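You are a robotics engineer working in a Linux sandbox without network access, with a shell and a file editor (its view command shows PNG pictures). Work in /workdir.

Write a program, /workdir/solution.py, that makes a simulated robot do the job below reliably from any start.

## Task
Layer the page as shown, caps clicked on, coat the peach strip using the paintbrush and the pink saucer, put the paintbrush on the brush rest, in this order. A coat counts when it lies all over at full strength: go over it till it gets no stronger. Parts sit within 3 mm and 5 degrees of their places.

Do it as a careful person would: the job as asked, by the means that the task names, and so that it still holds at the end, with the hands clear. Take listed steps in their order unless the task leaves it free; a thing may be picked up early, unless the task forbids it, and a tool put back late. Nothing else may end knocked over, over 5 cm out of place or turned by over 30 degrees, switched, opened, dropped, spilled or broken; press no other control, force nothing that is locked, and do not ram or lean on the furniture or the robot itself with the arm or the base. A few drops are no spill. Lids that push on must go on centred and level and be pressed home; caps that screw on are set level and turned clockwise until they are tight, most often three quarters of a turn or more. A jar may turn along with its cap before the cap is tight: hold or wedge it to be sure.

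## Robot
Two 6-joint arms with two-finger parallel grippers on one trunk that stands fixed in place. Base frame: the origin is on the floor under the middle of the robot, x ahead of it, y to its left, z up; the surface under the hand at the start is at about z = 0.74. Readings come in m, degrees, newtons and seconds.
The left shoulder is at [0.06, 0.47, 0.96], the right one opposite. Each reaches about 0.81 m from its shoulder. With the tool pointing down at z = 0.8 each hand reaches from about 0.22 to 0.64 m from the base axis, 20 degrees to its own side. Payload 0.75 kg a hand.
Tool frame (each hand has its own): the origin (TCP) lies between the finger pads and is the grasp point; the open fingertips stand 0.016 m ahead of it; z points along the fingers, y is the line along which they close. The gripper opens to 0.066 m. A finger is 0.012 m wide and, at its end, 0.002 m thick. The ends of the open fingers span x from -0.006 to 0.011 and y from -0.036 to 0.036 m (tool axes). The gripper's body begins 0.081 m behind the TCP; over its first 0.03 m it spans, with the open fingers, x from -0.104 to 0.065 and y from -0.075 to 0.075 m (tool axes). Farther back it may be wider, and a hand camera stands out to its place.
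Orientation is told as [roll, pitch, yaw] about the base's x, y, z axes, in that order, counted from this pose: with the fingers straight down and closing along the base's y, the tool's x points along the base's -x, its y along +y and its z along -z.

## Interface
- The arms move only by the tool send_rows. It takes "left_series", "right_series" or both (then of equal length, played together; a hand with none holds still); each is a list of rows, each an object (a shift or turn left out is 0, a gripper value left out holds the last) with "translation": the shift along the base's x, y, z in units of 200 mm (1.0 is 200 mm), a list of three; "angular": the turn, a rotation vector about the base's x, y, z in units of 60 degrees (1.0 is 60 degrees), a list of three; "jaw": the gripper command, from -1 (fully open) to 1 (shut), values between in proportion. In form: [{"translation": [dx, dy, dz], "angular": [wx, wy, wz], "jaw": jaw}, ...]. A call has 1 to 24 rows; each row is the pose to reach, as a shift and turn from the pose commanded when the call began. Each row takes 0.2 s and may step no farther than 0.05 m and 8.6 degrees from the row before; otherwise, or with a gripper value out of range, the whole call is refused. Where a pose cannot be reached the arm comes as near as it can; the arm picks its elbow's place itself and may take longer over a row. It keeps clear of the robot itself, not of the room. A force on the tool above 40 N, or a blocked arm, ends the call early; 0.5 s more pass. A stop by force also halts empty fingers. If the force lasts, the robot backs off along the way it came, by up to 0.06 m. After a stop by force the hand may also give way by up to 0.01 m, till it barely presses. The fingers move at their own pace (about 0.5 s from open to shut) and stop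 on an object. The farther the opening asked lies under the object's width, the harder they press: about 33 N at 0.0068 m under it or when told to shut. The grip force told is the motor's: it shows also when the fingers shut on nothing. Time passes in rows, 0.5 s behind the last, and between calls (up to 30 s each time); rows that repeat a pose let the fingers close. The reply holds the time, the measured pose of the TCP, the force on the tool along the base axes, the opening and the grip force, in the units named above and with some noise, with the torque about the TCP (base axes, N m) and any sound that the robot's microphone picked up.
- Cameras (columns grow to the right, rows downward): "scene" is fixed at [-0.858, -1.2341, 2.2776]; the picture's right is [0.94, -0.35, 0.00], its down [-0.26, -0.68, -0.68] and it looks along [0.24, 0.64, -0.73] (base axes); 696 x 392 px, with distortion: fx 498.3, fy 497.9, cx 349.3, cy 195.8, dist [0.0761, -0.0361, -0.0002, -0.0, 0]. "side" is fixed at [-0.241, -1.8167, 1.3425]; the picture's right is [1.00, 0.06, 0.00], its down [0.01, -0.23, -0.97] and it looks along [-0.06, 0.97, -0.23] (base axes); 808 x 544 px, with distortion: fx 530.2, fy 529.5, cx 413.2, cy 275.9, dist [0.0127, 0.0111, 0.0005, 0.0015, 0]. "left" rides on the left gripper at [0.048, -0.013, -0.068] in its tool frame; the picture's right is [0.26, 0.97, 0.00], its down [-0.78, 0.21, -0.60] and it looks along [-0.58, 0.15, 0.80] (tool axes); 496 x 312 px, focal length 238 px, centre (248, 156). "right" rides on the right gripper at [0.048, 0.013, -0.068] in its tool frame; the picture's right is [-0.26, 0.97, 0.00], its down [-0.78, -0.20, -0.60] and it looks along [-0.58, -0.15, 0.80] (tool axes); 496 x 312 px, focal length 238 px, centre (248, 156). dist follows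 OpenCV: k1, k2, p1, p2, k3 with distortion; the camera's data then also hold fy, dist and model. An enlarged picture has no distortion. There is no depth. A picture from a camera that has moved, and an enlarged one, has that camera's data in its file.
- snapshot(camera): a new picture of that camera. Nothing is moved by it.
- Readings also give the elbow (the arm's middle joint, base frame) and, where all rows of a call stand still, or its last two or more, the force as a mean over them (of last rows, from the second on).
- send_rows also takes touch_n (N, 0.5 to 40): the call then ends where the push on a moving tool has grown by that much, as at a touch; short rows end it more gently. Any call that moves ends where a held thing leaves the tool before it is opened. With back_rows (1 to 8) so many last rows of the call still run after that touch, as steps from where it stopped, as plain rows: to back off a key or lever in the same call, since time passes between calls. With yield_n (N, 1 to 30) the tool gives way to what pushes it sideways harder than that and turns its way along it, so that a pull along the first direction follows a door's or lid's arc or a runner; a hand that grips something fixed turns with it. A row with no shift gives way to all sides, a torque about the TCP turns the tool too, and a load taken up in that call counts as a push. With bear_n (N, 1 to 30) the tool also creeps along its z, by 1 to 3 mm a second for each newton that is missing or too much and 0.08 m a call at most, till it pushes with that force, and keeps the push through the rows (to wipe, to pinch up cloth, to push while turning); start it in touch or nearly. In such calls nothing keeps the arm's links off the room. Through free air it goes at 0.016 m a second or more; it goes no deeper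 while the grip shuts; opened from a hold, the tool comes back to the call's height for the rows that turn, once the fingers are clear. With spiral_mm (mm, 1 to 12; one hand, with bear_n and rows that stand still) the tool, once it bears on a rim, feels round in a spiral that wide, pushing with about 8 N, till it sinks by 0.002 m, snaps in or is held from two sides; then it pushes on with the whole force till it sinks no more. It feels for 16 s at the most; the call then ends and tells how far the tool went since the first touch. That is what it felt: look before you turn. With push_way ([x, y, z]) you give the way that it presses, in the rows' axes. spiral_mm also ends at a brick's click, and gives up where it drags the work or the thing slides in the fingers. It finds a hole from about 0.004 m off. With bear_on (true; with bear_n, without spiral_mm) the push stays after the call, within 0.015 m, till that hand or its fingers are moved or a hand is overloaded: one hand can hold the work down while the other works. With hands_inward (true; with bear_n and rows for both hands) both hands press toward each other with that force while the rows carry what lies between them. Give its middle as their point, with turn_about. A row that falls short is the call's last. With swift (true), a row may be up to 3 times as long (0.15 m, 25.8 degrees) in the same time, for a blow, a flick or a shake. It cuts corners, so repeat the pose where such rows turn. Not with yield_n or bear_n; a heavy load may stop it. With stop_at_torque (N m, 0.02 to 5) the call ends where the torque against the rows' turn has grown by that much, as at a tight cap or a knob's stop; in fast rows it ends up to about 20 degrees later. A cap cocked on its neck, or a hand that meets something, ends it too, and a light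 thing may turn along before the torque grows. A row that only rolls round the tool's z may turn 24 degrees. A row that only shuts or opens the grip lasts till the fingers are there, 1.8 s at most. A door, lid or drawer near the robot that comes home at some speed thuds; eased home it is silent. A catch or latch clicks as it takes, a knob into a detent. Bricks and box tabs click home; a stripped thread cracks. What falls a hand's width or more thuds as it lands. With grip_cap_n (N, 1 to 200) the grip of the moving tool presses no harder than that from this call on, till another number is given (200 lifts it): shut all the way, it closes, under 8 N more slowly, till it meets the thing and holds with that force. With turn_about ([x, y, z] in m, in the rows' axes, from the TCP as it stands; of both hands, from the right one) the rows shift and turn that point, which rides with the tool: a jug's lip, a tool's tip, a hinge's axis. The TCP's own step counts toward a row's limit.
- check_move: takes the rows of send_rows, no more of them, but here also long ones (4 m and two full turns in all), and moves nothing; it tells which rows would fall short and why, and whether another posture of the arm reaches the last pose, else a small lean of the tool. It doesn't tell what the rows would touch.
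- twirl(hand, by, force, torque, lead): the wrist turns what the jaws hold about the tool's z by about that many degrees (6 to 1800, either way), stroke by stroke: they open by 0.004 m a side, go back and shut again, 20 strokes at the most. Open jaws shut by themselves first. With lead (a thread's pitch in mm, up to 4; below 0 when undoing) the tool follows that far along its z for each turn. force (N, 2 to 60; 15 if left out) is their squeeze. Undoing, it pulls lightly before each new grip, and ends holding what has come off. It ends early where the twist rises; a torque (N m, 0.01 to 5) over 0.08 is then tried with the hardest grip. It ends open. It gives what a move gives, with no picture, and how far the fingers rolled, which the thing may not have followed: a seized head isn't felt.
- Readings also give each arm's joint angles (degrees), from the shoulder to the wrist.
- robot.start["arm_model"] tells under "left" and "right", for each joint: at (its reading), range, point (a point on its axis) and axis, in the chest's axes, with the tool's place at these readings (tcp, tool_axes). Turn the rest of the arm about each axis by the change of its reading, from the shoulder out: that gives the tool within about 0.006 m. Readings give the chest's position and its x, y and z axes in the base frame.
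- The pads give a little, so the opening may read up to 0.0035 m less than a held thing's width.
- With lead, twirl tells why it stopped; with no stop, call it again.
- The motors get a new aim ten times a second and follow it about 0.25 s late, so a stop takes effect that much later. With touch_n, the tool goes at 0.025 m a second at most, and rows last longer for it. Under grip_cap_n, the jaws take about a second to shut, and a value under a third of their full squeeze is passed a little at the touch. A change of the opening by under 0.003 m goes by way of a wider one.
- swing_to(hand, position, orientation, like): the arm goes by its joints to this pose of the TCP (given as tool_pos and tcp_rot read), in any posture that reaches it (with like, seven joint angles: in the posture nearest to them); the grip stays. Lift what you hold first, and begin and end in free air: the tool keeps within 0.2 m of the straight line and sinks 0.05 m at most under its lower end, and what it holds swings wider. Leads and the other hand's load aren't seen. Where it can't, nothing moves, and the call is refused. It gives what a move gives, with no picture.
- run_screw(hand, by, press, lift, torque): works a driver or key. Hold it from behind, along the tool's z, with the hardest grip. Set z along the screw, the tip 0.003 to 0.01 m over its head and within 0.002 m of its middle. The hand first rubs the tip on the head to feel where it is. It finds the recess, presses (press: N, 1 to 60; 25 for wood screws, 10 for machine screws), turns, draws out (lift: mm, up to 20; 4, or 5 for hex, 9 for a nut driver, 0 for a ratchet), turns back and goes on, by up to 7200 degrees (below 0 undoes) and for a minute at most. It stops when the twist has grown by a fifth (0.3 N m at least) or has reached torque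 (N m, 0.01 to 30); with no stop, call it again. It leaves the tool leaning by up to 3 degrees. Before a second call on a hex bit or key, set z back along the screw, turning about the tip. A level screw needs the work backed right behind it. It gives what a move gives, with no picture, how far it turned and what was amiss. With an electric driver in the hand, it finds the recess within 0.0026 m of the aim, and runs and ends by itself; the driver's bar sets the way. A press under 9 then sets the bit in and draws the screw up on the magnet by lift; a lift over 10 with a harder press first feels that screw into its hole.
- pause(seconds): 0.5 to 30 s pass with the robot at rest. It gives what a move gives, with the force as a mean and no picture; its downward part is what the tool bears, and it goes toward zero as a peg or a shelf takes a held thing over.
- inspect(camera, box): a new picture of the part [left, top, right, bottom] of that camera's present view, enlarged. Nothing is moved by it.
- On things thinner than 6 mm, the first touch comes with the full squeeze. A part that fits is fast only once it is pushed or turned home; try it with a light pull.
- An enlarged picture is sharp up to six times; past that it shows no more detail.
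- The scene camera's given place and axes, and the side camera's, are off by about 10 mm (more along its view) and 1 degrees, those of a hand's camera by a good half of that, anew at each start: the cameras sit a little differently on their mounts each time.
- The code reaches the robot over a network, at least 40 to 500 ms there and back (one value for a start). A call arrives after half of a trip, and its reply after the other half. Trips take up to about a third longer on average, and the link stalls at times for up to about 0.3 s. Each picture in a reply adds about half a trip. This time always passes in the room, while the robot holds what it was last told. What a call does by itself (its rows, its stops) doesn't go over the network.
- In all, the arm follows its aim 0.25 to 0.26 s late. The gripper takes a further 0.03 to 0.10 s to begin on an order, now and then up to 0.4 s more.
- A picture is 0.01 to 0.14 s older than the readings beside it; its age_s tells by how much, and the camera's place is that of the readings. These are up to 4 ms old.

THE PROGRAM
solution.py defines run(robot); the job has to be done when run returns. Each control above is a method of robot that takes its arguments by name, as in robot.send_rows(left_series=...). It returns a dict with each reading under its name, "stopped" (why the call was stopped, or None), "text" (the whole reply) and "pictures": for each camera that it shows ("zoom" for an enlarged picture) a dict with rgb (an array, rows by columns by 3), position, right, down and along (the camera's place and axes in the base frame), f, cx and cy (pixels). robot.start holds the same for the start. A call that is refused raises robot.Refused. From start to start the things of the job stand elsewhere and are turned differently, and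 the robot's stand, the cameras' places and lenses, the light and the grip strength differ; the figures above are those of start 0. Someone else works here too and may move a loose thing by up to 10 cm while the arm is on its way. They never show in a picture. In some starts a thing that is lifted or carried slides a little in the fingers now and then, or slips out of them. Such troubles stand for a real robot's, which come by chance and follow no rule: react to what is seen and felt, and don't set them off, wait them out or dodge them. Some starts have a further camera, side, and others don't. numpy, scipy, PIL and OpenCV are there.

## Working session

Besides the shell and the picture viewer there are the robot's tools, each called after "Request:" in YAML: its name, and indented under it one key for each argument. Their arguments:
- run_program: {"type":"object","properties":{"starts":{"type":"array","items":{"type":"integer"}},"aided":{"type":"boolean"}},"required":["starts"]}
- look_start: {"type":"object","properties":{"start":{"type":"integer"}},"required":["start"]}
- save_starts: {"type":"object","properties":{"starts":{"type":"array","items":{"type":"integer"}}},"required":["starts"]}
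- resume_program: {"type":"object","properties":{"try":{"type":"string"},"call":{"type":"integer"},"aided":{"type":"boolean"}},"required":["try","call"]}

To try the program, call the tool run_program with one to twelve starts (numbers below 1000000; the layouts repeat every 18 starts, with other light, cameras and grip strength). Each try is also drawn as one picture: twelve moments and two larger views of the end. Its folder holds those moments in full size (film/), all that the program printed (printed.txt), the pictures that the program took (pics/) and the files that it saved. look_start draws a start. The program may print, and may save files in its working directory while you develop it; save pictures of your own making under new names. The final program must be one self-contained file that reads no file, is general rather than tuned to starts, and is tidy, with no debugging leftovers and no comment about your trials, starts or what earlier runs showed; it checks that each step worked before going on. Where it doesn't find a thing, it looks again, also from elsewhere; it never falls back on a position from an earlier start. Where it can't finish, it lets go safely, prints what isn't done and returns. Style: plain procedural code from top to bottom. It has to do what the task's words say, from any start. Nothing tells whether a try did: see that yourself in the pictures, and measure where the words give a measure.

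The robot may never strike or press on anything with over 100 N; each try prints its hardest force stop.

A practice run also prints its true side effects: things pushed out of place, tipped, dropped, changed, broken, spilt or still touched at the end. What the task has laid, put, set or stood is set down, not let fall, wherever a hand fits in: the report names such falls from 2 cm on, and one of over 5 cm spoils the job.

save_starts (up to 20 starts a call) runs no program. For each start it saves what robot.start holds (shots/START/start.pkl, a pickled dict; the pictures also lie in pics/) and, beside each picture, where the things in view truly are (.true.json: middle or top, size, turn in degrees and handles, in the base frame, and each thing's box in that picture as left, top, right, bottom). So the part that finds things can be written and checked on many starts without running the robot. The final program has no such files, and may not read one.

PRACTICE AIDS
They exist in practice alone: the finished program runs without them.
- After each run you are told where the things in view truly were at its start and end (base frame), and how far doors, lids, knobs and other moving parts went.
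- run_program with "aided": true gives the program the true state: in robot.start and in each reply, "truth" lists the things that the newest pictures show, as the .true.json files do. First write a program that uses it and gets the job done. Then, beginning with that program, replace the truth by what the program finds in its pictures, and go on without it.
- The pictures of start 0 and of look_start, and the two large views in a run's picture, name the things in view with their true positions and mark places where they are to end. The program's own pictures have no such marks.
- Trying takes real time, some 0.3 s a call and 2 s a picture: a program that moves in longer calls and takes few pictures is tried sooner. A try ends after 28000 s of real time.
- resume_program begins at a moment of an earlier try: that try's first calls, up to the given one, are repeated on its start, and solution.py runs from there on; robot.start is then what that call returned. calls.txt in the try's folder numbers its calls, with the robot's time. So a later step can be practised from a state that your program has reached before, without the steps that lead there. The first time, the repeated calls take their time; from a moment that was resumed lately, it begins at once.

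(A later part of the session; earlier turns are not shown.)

```bash
cd /workdir; cat src/20_arm.py src/30_vision.py
```

```text
# ---------------------------------------------------------------- the arms

TABLE_HEIGHT = 0.74
DOWN = np.diag([-1.0, 1.0, -1.0])
FLANGE = np.array([[0.0, 0, 1], [0, 1, 0], [-1, 0, 0]])
UPPER_ARM, FOREARM, HAND = np.hypot(0.3, 0.06), 0.3, 0.1998
LONGEST = 0.597
ELBOW_BEND = np.arctan2(0.06, 0.3)
JOINT_LOW = np.array([-170, -98, 15, -160, 14, -168]) * DEG
JOINT_HIGH = np.array([170, 69, 170, 160, 120, 168]) * DEG
FRICTION = np.array([0.14, 0.8, 0.3, 0.15, 0.2, 0.2]) * DEG
AT_REST = np.array([0, 0.4, 0, 0, 0, 0])
STIFFNESS = np.array([55, 240, 260, 45, 100, 10])
WIDEST = 0.066
HEADROOM, LOOSE_HEIGHT, HOVER = 0.012, 0.036, 0.035
TRUNK_FRONT, TRUNK_TOP = 0.18, 0.835
HEIGHT_WEIGHT = 0.55
TOUCH = 9


def hand_pose(place, yaw=0.0, pitch=0.0):
    """Fingers down, closing across the heading yaw, and leaning toward that heading by pitch."""
    return pose(place, rz(yaw) @ ry(-pitch) @ DOWN)


def forward(side, q):
    """The tool's pose as seen from the shoulder."""
    base = rz(side * q[0])
    forearm = base @ ry(q[1] + q[2] - np.pi / 2)
    tool = forearm @ rx(side * q[3]) @ ry(q[4]) @ rx(side * q[5]) @ FLANGE
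    return pose(base @ ry(q[1]) @ [0.06, 0, 0.3] + forearm[:, 0] * FOREARM + tool[:, 2] * HAND, tool)


def backward(side, tool):
    """Joint angles for a pose as seen from the shoulder; out of reach, the elbow comes out straight."""
    wrist = tool[:3, 3] - HAND * tool[:3, 2]
    bend = np.arccos(np.clip((wrist @ wrist - UPPER_ARM ** 2 - FOREARM ** 2) / (2 * UPPER_ARM * FOREARM), -1, 1))
    swing = np.arctan2(wrist[1], wrist[0])
    lean = np.arctan2(np.hypot(*wrist[:2]), wrist[2]) - ELBOW_BEND
    lean -= np.arctan2(FOREARM * np.sin(bend), UPPER_ARM + FOREARM * np.cos(bend))
    rest = (rz(swing) @ ry(lean + bend + ELBOW_BEND - np.pi / 2)).T @ tool[:3, :3] @ FLANGE.T
    return np.array([side * swing, lean, bend + ELBOW_BEND, side * np.arctan2(rest[1, 0], -rest[2, 0]),
                     np.arccos(np.clip(rest[0, 0], -1, 1)), side * np.arctan2(rest[0, 1], rest[0, 2])])


def levers(side, q):
    """How the tool shifts and turns with each joint; one row to a joint."""
    tool = forward(side, q)
    moved = [forward(side, q + step) for step in np.eye(6) * 1e-4]
    return np.array([np.r_[m[:3, 3] - tool[:3, 3], turn_vector(m[:3, :3] @ tool[:3, :3].T)] for m in moved]) / 1e-4


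def make_arm(name, side):
    along = np.array([-0.5762, -0.153 * side, 0.8029])
    right = np.array([-0.2561 * side, 0.9667, -0.0015])
    axes = Rotation.from_matrix(np.array([right, np.cross(along, right), along]).T).as_matrix()
    told_mount = pose([0.0475, 0.0128 * side, -0.0679 - 0.0003 * side], axes)
    base = np.array([0.06, -0.47 * side, 0.96])
    return Record(name=name, side=side, base=base, told_mount=told_mount, mount=told_mount,
                  offsets=np.zeros(6), shoulder=base - TABLE_HEIGHT * UP, sightings=[], command=None,
                  seen_mount=None, jaw=WIDEST, focal=238.0, held=None, grip=None)


def told_pose(arm):
    angles = world.reply[arm.name + "_tcp_rot"]
    return pose(world.reply[arm.name + "_tool_pos"], Rotation.from_euler("xyz", angles, degrees=True).as_matrix() @ DOWN)


def told_joints(arm):
    return backward(arm.side, shifted(told_pose(arm), -arm.base))


def tool_at(arm, q):
    """Where the tool truly is at these joint readings."""
    return shifted(forward(arm.side, q + arm.offsets), arm.shoulder)


def joints_for(arm, tool):
    return backward(arm.side, shifted(tool, -arm.shoulder)) - arm.offsets


def where(arm):
    return tool_at(arm, told_joints(arm))


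def opening(arm):
    return world.reply[arm.name + "_gripper_width"]


def push(arm):
    """The upward force on the tool."""
    return world.reply[arm.name + "_ft_force"][2]


def note(reply):
    """Keep the newest readings, and all sounds in their order."""
    world.reply = reply
    world.sounds += re.findall(r"\w+", " ".join(re.findall(r"^heard: (.*)", reply["text"], re.MULTILINE)))


def slack(arm, tool):
    """How far the joints are from their limits at this pose; negative where it can't be reached."""
    q = joints_for(arm, tool)
    wrist = norm(tool[:3, 3] - HAND * tool[:3, 2] - arm.shoulder)
    spare = min((q - JOINT_LOW).min(), (JOINT_HIGH - q).min(), (LONGEST - wrist) * 10)
    if spare > 0:
        hand = carry(shifted(forward(arm.side, q), arm.base), HAND_BODY)
        spare = min(spare, 15 * np.maximum(hand[:, 0] - TRUNK_FRONT, hand[:, 2] - TRUNK_TOP).min())
    return spare


def command_for(arm, q, way=0):
    """The command that brings the joints to q against their sag and their friction, moving that way."""
    upper, fore = np.sin(q[1] + ELBOW_BEND), np.sin(q[1] + q[2])
    sag = np.array([0, -0.6 * upper - 0.85 * fore, -0.5 * fore, 0, -0.15, 0]) * DEG
    return shifted(forward(arm.side, q + sag + way * FRICTION), arm.base)


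def swing(arm, q):
    """Go to these joint readings by an absolute move, after which the command is known exactly."""
    arm.command = command_for(arm, q)
    angles = Rotation.from_matrix(arm.command[:3, :3] @ DOWN).as_euler("xyz", degrees=True)
    try:
        note(world.robot.swing_to(hand=arm.name, position=arm.command[:3, 3].tolist(), orientation=angles.tolist(),
                                  like=np.insert(q / DEG, 2, 0).tolist()))
    except world.robot.Refused:
        arm.command = told_pose(arm)


def send(arm, commands, **options):
    """Play these commands as rows. A row that the arm falls short of is passed over."""
    shortfalls = 0
    while commands:
        rows = []
        for command in commands:
            rows += between(rows[-1] if rows else arm.command, command, 0.048, 8.3 * DEG)
        series = [{"translation": ((row[:3, 3] - arm.command[:3, 3]) / 0.2).tolist(),
                   "angular": (turn_vector(row[:3, :3] @ arm.command[:3, :3].T) / (60 * DEG)).tolist(),
                   "jaw": 1 - 2 * arm.jaw / WIDEST} for row in rows[:24]]
        note(world.robot.send_rows(**{arm.name + "_series": series}, **options))
        stopped, short = world.reply["stopped"], re.search(r"out of reach.*?rows? (\d+)", world.reply["text"])
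        arm.command, commands = rows[len(series) - 1], rows[int(short[1]) if short else 24:]
        if stopped or short:
            swing(arm, told_joints(arm))
        if arm.held and opening(arm) < WIDTH[arm.held.kind] - 0.007:
            arm.held.pose, arm.held.lost, arm.held = where(arm) @ inverse(arm.grip), True, None
            raise Setback("something has slipped from the fingers")
        shortfalls += bool(short)
        if stopped or shortfalls > 6:
            raise Setback(stopped or "the arm falls short")


def follow(arm, path, **options):
    """Run through these joint readings, one to a row, and come to rest at the last."""
    commands, last, way = [], told_joints(arm), np.zeros(6)
    for q in path:
        way = np.where(abs(q - last) > 0.02 * DEG, np.sign(q - last), way)
        commands.append(command_for(arm, q, way))
        last = q
    send(arm, commands + [commands[-1], command_for(arm, last, AT_REST)], **options)


def move(arm, *goals, step=0.03, **options):
    """Move the tool through these poses along straight lines."""
    path, last = [], where(arm)
    for goal in goals:
        path += [joints_for(arm, tool) for tool in between(last, goal, step, 6 * DEG)]
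        last = goal
    follow(arm, path, **options)


def laden_hand(arm):
    """Points all over the hand and what it holds, in the tool's frame."""
    points = hand_points(max(arm.jaw, opening(arm)))
    return np.vstack([points, carry(inverse(arm.grip), arm.held.points)]) if arm.held else points


def travel(arm, goal, step=0.035):
    """Go to goal just above all that stands in the way, turning the joints evenly."""
    heights, points = relief(arm.held)[-1].clip(LOOSE_HEIGHT) * bool(arm.sightings), laden_hand(arm)

    def lift(tool):
        return max(0, HEADROOM - height_over(heights, carry(tool, points)).min())

    start = where(arm)
    first, last = (joints_for(arm, within_reach(arm, shifted(end, lift(end) * UP))) for end in (start, goal))
    count = int(abs(last - first) @ [0.8, 0.8, 0.6, 0.4, 0.4, 0.2] / 0.008) + 2
    tools = [tool_at(arm, q) for q in np.linspace(first, last, count)]
    lifts = uniform_filter1d(maximum_filter1d([lift(tool) for tool in tools], 13), 7)
    tools = [within_reach(arm, shifted(tool, by * UP)) for tool, by in zip(tools, lifts)]
    path = between(start, tools[0], step, 6 * DEG) + tools[:1] * int(tools[0][2, 3] > start[2, 3] + 5 * MM)
    for tool in tools[1:-1]:
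        gap = difference(path[-1], tool)
        if norm(gap[:3]) > 0.8 * step or norm(gap[3:]) > 6 * DEG:
            path.append(tool)
    path += tools[-1:] * int(tools[-1][2, 3] > goal[2, 3] + 5 * MM) + tools[-1:] + between(tools[-1], goal, step, 6 * DEG)
    follow(arm, [joints_for(arm, tool) for tool in path])


def within_reach(arm, tool):
    """The pose, drawn toward the shoulder if the arm is too short for it."""
    wrist = tool[:3, 3] - HAND * tool[:3, 2] - arm.shoulder
    most = np.sqrt(max(LONGEST ** 2 - wrist[2] ** 2, 0.01))
    return shifted(tool, wrist * [1, 1, 0] * min(0, most / norm(wrist[:2]) - 1))


def park(arm):
    rest = hand_pose(arm.shoulder + [0.24, 0.02 * arm.side, 0.02])
    if norm(where(arm)[:3, 3] - rest[:3, 3]) > 0.03:
        travel(arm, rest)


def make_way(arm):
    """Send the other arm home, unless it watches this one paint."""
    if arm.held is not world.brush:
        park(world.left if arm is world.right else world.right)


def off_by(arm, goal, points):
    """How far these points of the tool are from their places, sideways or (counting less) in height."""
    gaps = carry(goal, points) - carry(where(arm), points)
    return max(norm(gaps[:, :2]).max(), abs(gaps[:, 2]).max() * HEIGHT_WEIGHT)


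def settle(arm, goal, within=0.8 * MM, points=((0, 0, 0),), tries=6):
    """Edge toward goal till these points of the tool are that near. Returns how near they are.

    The joint that lifts the upper arm sticks, so the others do the fine work. A touch ends it.
    """
    def misses(q):
        tool = tool_at(arm, q)
        return np.r_[((carry(goal, points) - carry(tool, points)) * [1, 1, HEIGHT_WEIGHT]).ravel(), difference(tool, goal)[3:] * 0.03]

    first = None
    for _ in range(tries):
        if off_by(arm, goal, points) < within or push(arm) > TOUCH:
            break
        q = told_joints(arm)
        if abs(joints_for(arm, goal) - q)[1] > 0.6 * DEG:
            move(arm, goal)
            first = None
            continue
        if first is None:
            first, change, way = backward(arm.side, shifted(arm.command, -arm.base)), np.zeros(6), np.zeros(6)
        slopes = np.array([misses(q) - misses(q + step) for step in np.diag([1, 0, 1, 1, 1, 1]) * 1e-4]).T / 1e-4
        step = np.linalg.solve(slopes.T @ slopes + np.eye(6) * 0.03 ** 2, slopes.T @ misses(q))
        moving = abs(step) * norm(slopes.T) > 0.15 * MM
        change += moving * (step + 0.6 * FRICTION * (np.sign(step) - way))
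        way = np.where(moving, np.sign(step), way)
        change[1] = -np.clip(change[2] + change[4], -0.6 * DEG, 0.6 * DEG)
        send(arm, [shifted(forward(arm.side, first + change), arm.base)])
    return off_by(arm, goal, points)


def press(arm, goal, force):
    """Go down to goal and push straight down there with about that force."""
    q = joints_for(arm, goal)
    down = -levers(arm.side, q)[:, 2]
    send(arm, [command_for(arm, q + down * force / STIFFNESS, np.sign(down) * (abs(down) > 0.05))] * 4)


def set_jaw(arm, width, force=None):
    arm.jaw = float(np.clip(width, 0, WIDEST))
    send(arm, [arm.command], **({"grip_cap_n": force} if force else {}))
    return opening(arm)



# ---------------------------------------------------------------- pictures

CUES = {"page": (0, 0, 0.7), "board": (-0.8, -0.8, 1.0), "blue": (-0.8, 0, 0.8), "peach": (0.9, 0, -0.35),
        "black": (0, -0.3, -0.7), "finger": (-0.4, -0.4, -0.2),
        "handle": (0.1, 0, 0.6), "ferrule": (0.1, 0, 0.6), "paint": (0.4, -1.0, 0.6), "bristles": (0.5, -1.0, 0.5)}


def view_of(arm, picture):
    axes = Rotation.from_matrix(np.array([picture["right"], picture["down"], picture["along"]]).T).as_matrix()
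    told = pose(picture["position"], axes) @ inverse(arm.told_mount)
    rgb = cv2.GaussianBlur(picture["rgb"].astype(np.float32), (0, 0), 0.7)
    view = Record(arm=arm, rgb=rgb, f=picture["f"], centre=np.array([picture["cx"], picture["cy"]]) - 0.5,
                  q=backward(arm.side, shifted(told, -arm.base)), width=opening(arm), cues={})
    return place_view(view)


def place_view(view):
    """Work out where the camera was, and what its own fingers hide."""
    view.tool = tool_at(view.arm, view.q)
    view.eye = view.tool @ view.arm.mount
    if view.arm.held:
        view.arm.held.pose = view.tool @ inverse(view.arm.grip)
    hidden = np.zeros(view.rgb.shape[:2], np.uint8)
    for side in (-1, 1):
        for parts in ((FINGER_TIP, FINGER_WAIST), (FINGER_WAIST, FINGER_ROOT)):
            fill(hidden, view, carry(view.tool, finger_points(view.width, side, *parts)))
    view.fingers = cv2.dilate(hidden, np.ones((7, 7))) > 0
    return view


def look(arm, at=None, span=0.1):
    """A picture of the hand's camera; with at, one enlarged to show that span around that place."""
    if at is None:
        reply = world.robot.snapshot(camera=arm.name)
    else:
        seen = carry(inverse(where(arm) @ arm.mount), at)
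        half = np.clip(arm.focal * span / seen[2], 84, 496) / 2 * np.array([1, 312 / 496])
        middle = np.clip(arm.focal * seen[:2] / seen[2] + [248, 156], half, [496, 312] - half)
        reply = world.robot.inspect(camera=arm.name, box=[int(v) for v in np.r_[middle - half, middle + half]])
    return view_of(arm, next(iter(reply["pictures"].values())))


def project(view, points):
    seen = carry(inverse(view.eye), points)
    return view.f * seen[..., :2] / np.maximum(seen[..., 2:], MM) + view.centre


def depth(view, points):
    return (np.asarray(points) - view.eye[:3, 3]) @ view.eye[:3, 2]


def in_picture(view, pixels, margin=1):
    return ((pixels >= margin) & (pixels <= np.array(view.rgb.shape[1::-1]) - 1 - margin)).all(-1)


def sample(image, pixels, order=1):
    return map_coordinates(image, [pixels[..., 1], pixels[..., 0]], order=order, mode="nearest")


def fill(mask, view, points):
    points = points[depth(view, points) > 0.008]
    if len(points) > 2:
        cv2.fillConvexPoly(mask, cv2.convexHull(project(view, points).round().astype(np.int32)), 1)
    return mask


def from_above(view, xs, ys, height):
    """The picture spread on a level grid (rows along x), and where it shows that level."""
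    grid = np.dstack([*np.meshgrid(xs, ys, indexing="ij"), np.full((len(xs), len(ys)), height)])
    pixels = project(view, grid).astype(np.float32)
    shown = in_picture(view, pixels) & (depth(view, grid) > 0.02) & ~sample(view.fingers, pixels, 0)
    return cv2.remap(view.rgb, pixels[..., 0], pixels[..., 1], cv2.INTER_LINEAR), shown


def brassiness(rgb):
    return (rgb[..., 1] - rgb[..., 2]) / (rgb[..., 1] + 12)


def cue(view, kind):
    """A picture in which things of that kind are brighter than what is around them."""
    if kind not in view.cues:
        if kind in ("handle", "ferrule"):
            view.cues[kind] = 0.7 * view.rgb.min(-1)
        elif kind == "bristles":
            view.cues[kind] = 150 * view.rgb @ np.float32(CUES[kind]) / (view.rgb[..., 1] + 30)
        elif kind in CUES:
            view.cues[kind] = view.rgb @ np.float32(CUES[kind])
        else:
            view.cues[kind] = 100 * brassiness(view.rgb).clip(0.1, 0.52)
    return view.cues[kind]


def outline(view, points, spacing):
    """Points along the silhouette of a convex thing, with their pixels and outward normals."""
    points = points[depth(view, points) > 0.015]
    if len(points) < 4:
        return np.zeros((0, 3)), np.zeros((0, 2)), np.zeros((0, 2))
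    ring = cv2.convexHull(project(view, points).astype(np.float32), returnPoints=False)[:, 0]
    corners = points[np.r_[ring, ring[0]]]
    pixels, depths = project(view, corners), depth(view, corners)
    sides = np.diff(pixels, axis=0)
    run = np.r_[0, np.cumsum(norm(sides))]
    at = np.arange(spacing / 2, run[-1], spacing)
    i = np.searchsorted(run, at) - 1
    t = ((at - run[i]) / norm(sides)[i])[:, None]
    deep = t * depths[i, None] / (t * depths[i, None] + (1 - t) * depths[i + 1, None])
    found = pixels[i] + t * sides[i]
    keep = in_picture(view, found, 3)
    normals = sides[i, ::-1] * [1, -1] / norm(sides)[i, None]
    return (corners[i] + deep * (corners[i + 1] - corners[i]))[keep], found[keep], normals[keep]


def behind(view, points, things):
    """Which of these points lie behind the box around one of the things."""
    hidden = np.zeros(len(points), bool)
    for thing in things:
        into = inverse(thing.pose)
        eye = carry(into, view.eye[:3, 3])
        rays = carry(into, points) - eye + 1e-9
        bounds = np.array([thing.points.min(0) - [MM, MM, 0], thing.points.max(0) + [MM, MM, 0]])
        cuts = (bounds[:, None] - eye) / rays
        enter, leave = cuts.min(0).max(1), cuts.max(0).min(1)
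        hidden |= (enter < leave) & (enter < 1 - 0.7 * MM / norm(rays)) & (leave > 0)
    return hidden


def trace(view, thing, frame, reach, covers):
    """Seek the thing's edges within reach (pixels) of its silhouette at that pose.

    Returns the silhouette's points, the pixels found for them, their normals and all points that were sought.
    """
    points, pixels, normals = outline(view, carry(frame, thing.points), 4)
    if thing.kind == "finger":
        free = carry(inverse(frame), points)[:, 2] > FINGER_WAIST[0, 2] + 2 * MM
    else:
        back = carry(thing.pose @ inverse(frame), points)
        free = ~sample(view.fingers, pixels, 0) & ~behind(view, back, [c for c in covers if c is not thing])
    if thing in world.strips:
        rise = thing.points[:, 2].max() - carry(inverse(frame), points)[:, 2:]
        free &= ((pixels - project(view, points + rise * frame[:3, 2])) * normals).sum(1) < 1
    points, pixels, normals = points[free], pixels[free], normals[free]
    steps = np.arange(-reach - 1, reach + 1.1, 0.5)
    across = sample(cue(view, thing.kind), pixels[:, None] + steps[:, None] * normals[:, None])
    across = np.maximum.accumulate(across[:, ::-1], axis=1)[:, ::-1]
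    if thing.kind not in CUES and reach < 6:
        across = np.minimum(across, across[:, -1:] + 22)
    drop = across[:, :-2] - across[:, 2:]
    best = drop.argmax(1) if len(drop) else np.zeros(0, int)
    i = np.flatnonzero((best > 0) & (best < drop.shape[1] - 1) & (drop.max(1, initial=0) > (4 if thing.kind in CUES else 1.5)))
    before, peak, after = (drop[i, best[i] + k] for k in (-1, 0, 1))
    out = steps[best[i] + 1] + 0.25 * (before - after) / (before - 2 * peak + after - 1e-6)
    return points[i], pixels[i] + out[:, None] * normals[i], normals[i], points


def align(pairs, frame, doubt, reach, covers=()):
    """Move things as one, about frame and within doubt, till their outlines fit; pairs holds (view, thing).

    Returns the move, its information matrix, and the edge points sought and those that fit, with their count and share.
    """
    moved = np.eye(4)
    for reach in [reach] + [r for r in (30, 20, 13, 9, 6, 4, 3, 2) if r <= reach]:
        traces = [(view, *trace(view, thing, moved @ thing.pose, reach, covers)) for view, thing in pairs]
        traces = [(view, carry(inverse(moved), points), *rest) for view, points, *rest in traces]
        for _ in range(4):
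            misses, slopes, now = [], [], moved @ frame
            for view, points, pixels, normals, _ in traces:
                points = carry(moved, points)
                shown = project(view, points)
                inward = -((shown - view.centre) * normals).sum(1, keepdims=True)
                pull = np.hstack([view.f * normals, inward]) / depth(view, points)[:, None]
                pull = pull @ view.eye[:3, :3].T @ now[:3, :3]
                misses.append(((pixels - shown) * normals).sum(1))
                slopes.append(np.hstack([pull, np.cross(carry(inverse(now), points), pull)]))
            misses, slopes = np.concatenate(misses), np.vstack(slopes)
            weights = 1 / (1 + (misses / (0.3 + reach / 6)) ** 2)
            information = slopes.T @ (slopes * weights[:, None])
            step = np.linalg.solve(information + np.diag(doubt ** -2),
                                   slopes.T @ (weights * misses) - difference(frame, now) / doubt ** 2)
            moved = now @ nudge(step) @ inverse(frame)
    fitting = carry(moved, np.vstack([found[1] for found in traces]))[abs(misses) < 1]
    sought = np.vstack([found[-1] for found in traces])
    return Record(moved=moved, information=information, fitting=fitting, sought=sought,
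                  count=len(fitting), share=len(fitting) / max(1, len(sought)))


def locate(views, thing, frame, doubt, reach, about=None):
    """Fit one thing to the views, from that pose on. The result also holds its pose and whether it is seen there."""
    parts = [body(kind, frame, points) for kind, points in PARTS.get(thing.kind, [(thing.kind, thing.points)])]
    pairs = [(view, part) for view in views for part in parts]
    fit = align(pairs, frame if about is None else about, doubt, reach, solids(thing))
    fit.pose, fit.seen = fit.moved @ frame, fit.count > 15 and fit.share > (0.35 if thing is world.right.held is world.brush else 0.45)
    if thing.kind in STRIP_WIDTH:
        fitting, sought = (sum(abs(carry(inverse(fit.pose), points)[:, 0]) > STRIP_LENGTH / 2 - 0.3 * MM)
                           for points in (fit.fitting, fit.sought))
        fit.seen = fit.seen and fitting > 0.35 * sought
    return fit
```

```bash
cd /workdir; cat src/40_calibration.py src/50_find.py
```

```text
# ---------------------------------------------------------------- calibration

TOUR = {"left": ((-0.14, 0.25, 0.20, 0, -10), (-0.13, 0.10, 0.13, 35, 5), (-0.07, 0.14, 0.13, -50, 15),
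                 (0.0, 0.04, 0.22, -25, 0), (-0.08, 0.02, 0.12, -45, 30), (-0.14, 0.02, 0.2, -15, -15)),
        "right": ((-0.13, -0.05, 0.22, 10, -12), (-0.13, -0.06, 0.11, -20, 5), (-0.07, -0.07, 0.12, 50, 25),
                  (0.08, -0.12, 0.2, 25, -10), (0.02, -0.26, 0.2, 80, -20), (0.08, -0.38, 0.22, 0, -20),
                  (-0.13, -0.42, 0.22, 0, -20), (-0.17, -0.47, 0.18, 60, -25), (-0.13, -0.24, 0.22, 0, -20))}


def find_board(view):
    """Match the pattern of page and strips to the view. Returns the move from where it was expected."""
    cell = 0.005
    xs, ys = np.arange(-0.4, 0.9, cell), np.arange(-0.9, 0.9, cell)
    top, shown = from_above(view, xs, ys, PAGE_TOP)
    red, green, blue = cv2.split(cv2.blur(top, (3, 3)))
    level = np.median(green[shown]) if shown.any() else 128
    classes = np.dstack([blue - red > 8, (blue > level) & (abs(red - blue) < 0.16 * red),
                         (green < level) & (red > blue) & (red < 1.75 * blue)])
    classes = ((classes - 0.4) * shown[..., None]).astype(np.float32)
    best = (-np.inf, None)
    for yaw in np.arange(-18, 19, 3) * DEG:
        pattern = np.zeros((110, 190, 3), np.float32)
        layers = [(world.board, (0, 0, 0.4)), (world.page, (0, 1, 0))]
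        for thing, weight in layers + [(s, (2 * (s.kind == "blue"), 0, 0)) for s in world.strips]:
            cells = carry(pose(rotation=rz(yaw)) @ thing.pose, thing.points)[:, 1::-1] / cell + [95, 55]
            cv2.fillConvexPoly(pattern, cv2.convexHull(cells.round().astype(np.int32)), weight)
        _, score, _, (column, row) = cv2.minMaxLoc(cv2.matchTemplate(classes, pattern, cv2.TM_CCORR))
        if score > best[0]:
            best = (score, pose([xs[row + 55], ys[column + 95], 0], rz(yaw)))
    return best[1]


def landmarks():
    loose = (world.left.held, world.right.held)
    return [world.board, world.page] + [s for s in world.strips if s.kind != "black" and not s.lost and s not in loose]


def sight(view, reach=6, doubt=spread(3, 1), least=60):
    """Find the camera's true pose from the landmarks, and calibrate the arm anew with it."""
    fit = align([(view, thing) for thing in landmarks()], view.eye, doubt, reach, [world.board, world.page, *world.strips])
    if fit.count < least or fit.share < 0.35:
        return False
    unsure = np.linalg.inv(fit.information / 4 + np.diag(doubt ** -2))
    view.arm.sightings.append((view.q, inverse(fit.moved) @ view.eye, unsure))
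    calibrate(view.arm)
    place_view(view)
    return True


def calibrate(arm):
    """Fit the joints' offsets, the shoulder's place and the camera's mount to all sightings, the newest above all."""
    weights = [np.linalg.inv(np.linalg.cholesky(unsure + np.diag(spread(0.5, 0.12) ** 2)))
               for _, _, unsure in arm.sightings[:-1]]
    weights.append(np.linalg.inv(np.linalg.cholesky(arm.sightings[-1][2] + np.diag(spread(0.15, 0.06) ** 2))))
    height = arm.base[2] - TABLE_HEIGHT

    seen_mount, mount_weight = arm.seen_mount

    def misses(x):
        mount = seen_mount @ nudge(x[9:])
        found = [weight @ difference(eye, shifted(forward(arm.side, q + x[:6]), x[6:9]) @ mount)
                 for (q, eye, _), weight in zip(arm.sightings, weights)]
        return np.r_[np.concatenate(found), x[:6] / (3 * DEG), (x[8] - height) / 0.005, mount_weight @ x[9:]]

    x, trust = np.r_[arm.offsets, arm.shoulder, difference(seen_mount, arm.mount)], np.ones(6 * len(weights) + 13)
    for _ in range(6):
        now = misses(x)
        slopes = np.array([misses(x + step) - now for step in np.eye(len(x)) * 1e-5]).T / 1e-5
        step = np.linalg.lstsq(slopes * trust[:, None], -now * trust, rcond=None)[0]
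        x = x + step
        trust[:-13] = np.repeat((1 + (misses(x)[:-13].reshape(-1, 6) ** 2).sum(1) / 20) ** -0.5, 6)
        if abs(step).max() < 1e-4 and trust.min() > 0.7:
            break
    arm.offsets, arm.shoulder, arm.mount = x[:6], x[6:9], seen_mount @ nudge(x[9:])


def fit_mount(arm, views):
    """Find where the camera sits on the hand from the outlines of the fingers at several openings."""
    best = None
    for shift in np.vstack([np.zeros(3), np.eye(3), -np.eye(3)]) * 8 * MM:
        arm.mount = shifted(arm.told_mount, shift)
        pairs = [(place_view(view), body("finger", view.tool, finger_points(view.width, side, FINGER_TIP, FINGER_WAIST)))
                 for view in views for side in (-1, 1)]
        fit = align(pairs, views[0].eye, spread(8, 0.7), 30)
        if best is None or fit.count > best[0].count:
            best = (fit, inverse(views[0].tool) @ inverse(fit.moved) @ views[0].eye)
        if fit.share > 0.85:
            break
    fit, arm.mount = best
    arm.seen_mount = (arm.mount, np.linalg.cholesky(fit.information + np.diag(spread(8, 0.7) ** -2)).T)
    return fit.share > 0.7


def find_self(arm, view):
    """A sighting for an arm that isn't calibrated yet."""
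    if arm.sightings and sight(view, 13, spread(20, 3), 80):
        return True
    view.eye = inverse(find_board(view)) @ view.eye
    return sight(view, 13, spread(30, 6), 100)


def tour(arm):
    """Views of this arm's half of the table, from several sides."""
    make_way(arm)
    arm.jaw, views = arm.jaw if arm.held else WIDEST, []
    for x, y, z, yaw, pitch in TOUR[arm.name]:
        travel(arm, within_reach(arm, hand_pose([x, y, z], yaw * DEG, pitch * DEG)))
        views.append(look(arm))
        find_self(arm, views[-1])
    return [place_view(view) for view in views]


def calibrate_arm(arm):
    """Find the board and the arm's own errors. Returns the views taken on the way."""
    make_way(arm)
    for ahead, across in ((0.27, 0.42), (0.33, 0.42), (0.27, 0.28), (0.33, 0.55), (0.22, 0.5)):
        travel(arm, hand_pose(arm.shoulder + [ahead, across * arm.side, 0.0]))
        views = []
        for width in (0.012, 0.038, WIDEST):
            set_jaw(arm, width)
            views.append(look(arm))
        if fit_mount(arm, views) and find_self(arm, place_view(views[-1])):
            break
    else:
        raise Trouble("the %s camera doesn't find the board" % arm.name)
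    views = views[-1:] + tour(arm)
    if len(arm.sightings) < 4:
        raise Trouble("the %s camera loses sight of the board" % arm.name)
    return [place_view(view) for view in views]


# ---------------------------------------------------------------- finding things

def sight_line(view, pixel, heights, above):
    """Where the ray through this pixel first comes that near to the ground."""
    ray = view.eye[:3, :3] @ np.r_[(pixel - view.centre) / view.f, 1]
    points = view.eye[:3, 3] + np.arange(0.03, 0.6, 0.001)[:, None] * ray / norm(ray)
    low = np.flatnonzero(height_over(heights, points) < above)
    return points[low[0]] if len(low) else None


def floor():
    """The height of what a cap may stand on."""
    return relief(world.brush, world.saucer, *world.caps, *world.posts, *world.fixtures[1:])[0]


def on_table(place):
    return -0.28 < place[0] < 0.26 and -0.63 < place[1] < 0.6 and place[2] < 0.06


def brass_spots(view):
    """Places in this view where there may be a loose cap."""
    heights, brass = floor(), brassiness(view.rgb)
    around = cv2.medianBlur((brass.clip(0, 1) * 255).astype(np.uint8), 41) / 255
    mask = cv2.morphologyEx(np.uint8((brass > 0.42) & (brass > around + 0.1) & ~view.fingers), cv2.MORPH_CLOSE, np.ones((5, 5)))
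    _, _, stats, middles = cv2.connectedComponentsWithStats(mask)
    spots = []
    for (_, _, wide, high, area), middle in zip(stats[1:], middles[1:]):
        place = sight_line(view, middle, heights, 6.5 * MM)
        if place is not None and on_table(place) and min(norm(p.pose[:2, 3] - place[:2]) for p in world.posts) > 0.011:
            size = view.f * 0.014 / depth(view, place)
            if size > 8 and area > 0.15 * size ** 2 and max(wide, high) < 3 * size:
                spots.append(place)
    return spots


def face_shades(view, frame, height, radii):
    """The brightness of a cap's face on rings of these radii."""
    pixels = project(view, carry(frame, turned([(r, height) for r in radii])))
    return np.log(sample(view.rgb[..., 1], pixels) + 10).reshape(len(radii), -1)


def fit_cap(view, place):
    """The cap near that place, be it upright, lying or upside down; None if there is none."""
    grounds = np.unique(height_at(floor(), place + turned(((0, 0), (6, 0)), 8)))
    ray = (place - view.eye[:3, 3]) / norm(place - view.eye[:3, 3])
    attitudes = [(np.eye(3), 6, 0.5), (ry(np.pi), 6, 0.5)] + [(rz(a * DEG) @ ry(np.pi / 2), 7, 15) for a in range(0, 360, 30)]
    best, best_score = None, -np.inf
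    for ground, (rotation, height, turning) in product(grounds, attitudes):
        middle = place + ray * (ground + height * MM - place[2]) / ray[2]
        cap = body("cap", pose(middle, rotation), CAP, checked=True)
        fit = locate([view], cap, cap.pose, np.r_[4 * MM, 4 * MM, 0.7 * MM, DEG, DEG, turning * DEG], 13, pose(middle))
        cap.pose, cap.lost = fit.pose, not fit.seen
        facing = ray @ cap.pose[:3, 2]
        face = -6 if facing > 0 else 4.8
        rim = np.mean(np.ptp(face_shades(view, cap.pose, face, (6.1, 7, 7.9)), axis=0) > 0.08)
        flat = face_shades(view, cap.pose, face, (4.7, 5.4))
        inner = face_shades(view, cap.pose, face, (2.4, 3, 3.3, 3.6))
        hole = np.mean(flat.min(0) - inner.min(0) > 0.1 + 2 * np.ptp(flat, axis=0))
        score = fit.share + 0.15 * rim + np.clip(1.5 * facing, -0.5, 0.5) * (hole - 0.35) - 0.35 * np.clip(-1.5 * facing, 0, 0.5)
        if score > best_score and (rotation[2, 2] > -0.5 or hole > 0.5):
            best, best_score = cap, score
    return None if best.lost else best


def likely_poses(views, kind, length, width, height, count):
    """Where a level bar of that size and kind stands out best in the views."""
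    cell, half = 0.002, 340
    xs = ys = cell * np.arange(-half, half)
    rows = abs(xs) < 0.3
    total, weight = np.zeros((2, len(xs), len(ys)), np.float32)
    for view in views:
        top, shown = from_above(view, xs[rows], ys, height)
        near = shown / (((xs[rows, None] - view.eye[0, 3]) ** 2 + (ys - view.eye[1, 3]) ** 2 + 0.02) ** 3).astype(np.float32)
        top = top @ np.float32(CUES[kind])
        total[rows] += near * (abs(top - cv2.blur(top, (7, 7))) if kind == "black" else top)
        weight[rows] += near
    image = np.where(weight > 0, total / (weight + 1e-9), total.sum() / (weight.sum() + 1e-9)).astype(np.float32)
    long, wide, found = round(length / cell), round(width / cell), []
    for yaw in np.arange(0, np.pi, 4 * DEG) if length > width else [0]:
        to_board = cv2.getRotationMatrix2D((half, half), yaw / DEG, 1)
        level = cv2.warpAffine(image, to_board, image.shape, flags=cv2.WARP_INVERSE_MAP | cv2.INTER_LINEAR, borderMode=cv2.BORDER_REPLICATE)
        sides, ends = cv2.blur(level, (3, long)), cv2.blur(level, (wide, 3))
        sides = np.maximum(np.roll(sides, wide // 2 + 4, 1), np.roll(sides, -(wide // 2) - 4, 1))
        ends = np.maximum(np.roll(ends, long // 2 + 4, 0), np.roll(ends, -(long // 2) - 4, 0))
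        score = cv2.blur(level, (wide, long)) - 0.8 * sides - 0.2 * ends
        for _ in range(count):
            _, best, _, (column, row) = cv2.minMaxLoc(score)
            cv2.circle(score, (column, row), 15, -np.inf, -1)
            found.append((best, pose(rz(yaw) @ [xs[row], ys[column], height], rz(yaw))))
    poses = []
    for _, frame in sorted(found, key=lambda pair: -pair[0]):
        if on_table(frame[:3, 3]) and all(norm(frame[:3, 3] - other[:3, 3]) > 0.03 for other in poses):
            poses.append(frame)
    return poses[:count]


def lay_flat(brush):
    """A brush that is seen about flat on level ground, its rest or the supports, lies exactly so."""
    axis = np.linspace([-0.09, 0, 0], [0.09, 0, 0], 7)
    grounds = height_at(floor(), carry(brush.pose, axis))
    heights = [(grounds[0] + 6.8 * MM, 1.2 * DEG)] * int(np.ptp(grounds) < MM) + [(seat[2, 3], 0) for seat in (ON_REST, ON_SUPPORTS) if lies_on(brush, seat)]
    for height, slope in heights:
        flat = brush_pose([*brush.pose[:2, 3], height], bearing(brush.pose[:, 0]), slope)
        if norm(carry(flat, axis) - carry(brush.pose, axis)).max() < 0.007:
            brush.pose = flat


def lies_on(brush, seat):
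    supports = np.array([[-0.046, 0, 0], [0.044, 0, 0]])
    return (abs(carry(brush.pose, supports) - carry(seat, supports)) < [0.025, 0.008, 0.007]).all()


def find(thing, views):
    """Seek a strip, the brush or the saucer all over these views."""
    if thing is world.brush:
        frames = [frame @ pose(rotation=rz(way)) for frame in likely_poses(views, "handle", 0.19, 0.012, 0.024, 3) for way in (0, np.pi)]
        doubt = np.r_[12 * MM, 5 * MM, 8 * MM, 5 * DEG, 8 * DEG, 4 * DEG]
    elif thing is world.saucer:
        frames = [shifted(frame, -4 * MM * UP) for frame in likely_poses(views, "paint", 0.056, 0.056, 0.018, 1)]
        doubt = np.r_[8 * MM, 8 * MM, 5 * MM, 8 * DEG, 8 * DEG, 0.1 * DEG]
    else:
        frames = likely_poses(views, thing.kind, STRIP_LENGTH, STRIP_WIDTH[thing.kind], PAGE_TOP, 8)
        frames = [pose(frame[:3, 3] - LAYER * UP, rz(wrap(bearing(frame[:, 0]), np.pi))) for frame in frames]
        doubt = np.r_[8 * MM, 6 * MM, 8 * MM, 10 * DEG, 4 * DEG, 4 * DEG]
    twins = [other for other in things() if other.kind == thing.kind and other is not thing]
    fits = [fit for fit in (locate(views, thing, frame, doubt, 13) for frame in frames)
            if fit.seen and all(norm(twin.pose[:2, 3] - fit.pose[:2, 3]) > 0.025 for twin in twins)]
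    if fits:
        thing.pose, thing.lost = max(fits, key=lambda fit: fit.count).pose, False
        if thing is world.brush:
            lay_flat(thing)
    return bool(fits)


def nearer_arm(place):
    return min(world.left, world.right, key=lambda arm: norm(place[:2] - arm.shoulder[:2]))


def look_at(arm, place, distance, way=0):
    """A picture from that far off, as steep as can be, with the hand turned by about way degrees.

    An empty hand looks between its fingers, a full one past them.
    """
    ray = arm.mount[:3, :3] @ [0.5, -0.4, 1] if arm.held else np.array([0, 0, 0.016]) - arm.mount[:3, 3]
    aim = pose(-arm.mount[:3, 3] - distance * ray / norm(ray))
    arm.jaw = arm.jaw if arm.held else WIDEST
    heights, points, outward = relief(arm.held)[-1], laden_hand(arm), bearing(place - arm.shoulder)
    for yaw, pitch in sorted(product(range(-150, 151, 30), range(-25, 40, 10)), key=lambda pair: abs(pair[0] - way) / 5 + pair[1]):
        tool = hand_pose(place, outward + yaw * DEG, pitch * DEG) @ aim
        if slack(arm, tool) > 0 and height_over(heights, carry(tool, points)).min() > 0.01:
            break
    else:
        tool = within_reach(arm, hand_pose(place + distance * UP, outward))
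    make_way(arm)
    travel(arm, tool)
    view = look(arm)
    sight(view)
    return view


def look_around(place):
    return [look_at(nearer_arm(place), place, 0.27, way) for way in (0, 60, -60)]


def seek(thing):
    """Find a lost thing again: around its last place, or else anywhere on the table."""
    if thing.lost and not find(thing, look_around(thing.pose[:3, 3])):
        if not any(find(thing, tour(arm)) for arm in (world.right, world.left)):
            raise Trouble("the %s isn't to be found" % NAMES[thing.kind])


def loose_caps():
    return [cap for cap in world.caps if all(post.cap is not cap for post in world.posts)]


def note_caps(views):
    """Note where the views show brass that isn't accounted for, the most often seen first."""
    spots = np.array([spot for view in views for spot in brass_spots(view)])
    for near in sorted((spots[norm(spots - spot) < 0.012] for spot in spots), key=len, reverse=True):
        place = np.median(near, axis=0)
        if all(norm(cap.pose[:2, 3] - place[:2]) > 0.013 for cap in world.caps):
            world.caps.append(body("cap", pose(place), CAP, checked=False))


def check_cap(cap):
    """Look closely at what seems to be a cap. It is put right or struck off."""
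    place = cap.pose[:3, 3]
    arm, found = nearer_arm(place), None
    spots = [spot for spot in brass_spots(look_at(arm, place, 0.16)) if norm(spot - place) < 0.02]
    world.caps.remove(cap)
    if spots:
        place = min(spots, key=lambda spot: norm(spot - place))
        found = fit_cap(look(arm, place), place)
    if found and all(norm(other.pose[:3, 3] - found.pose[:3, 3]) > 0.008 for other in world.caps if other.checked):
        world.caps.append(found)
```

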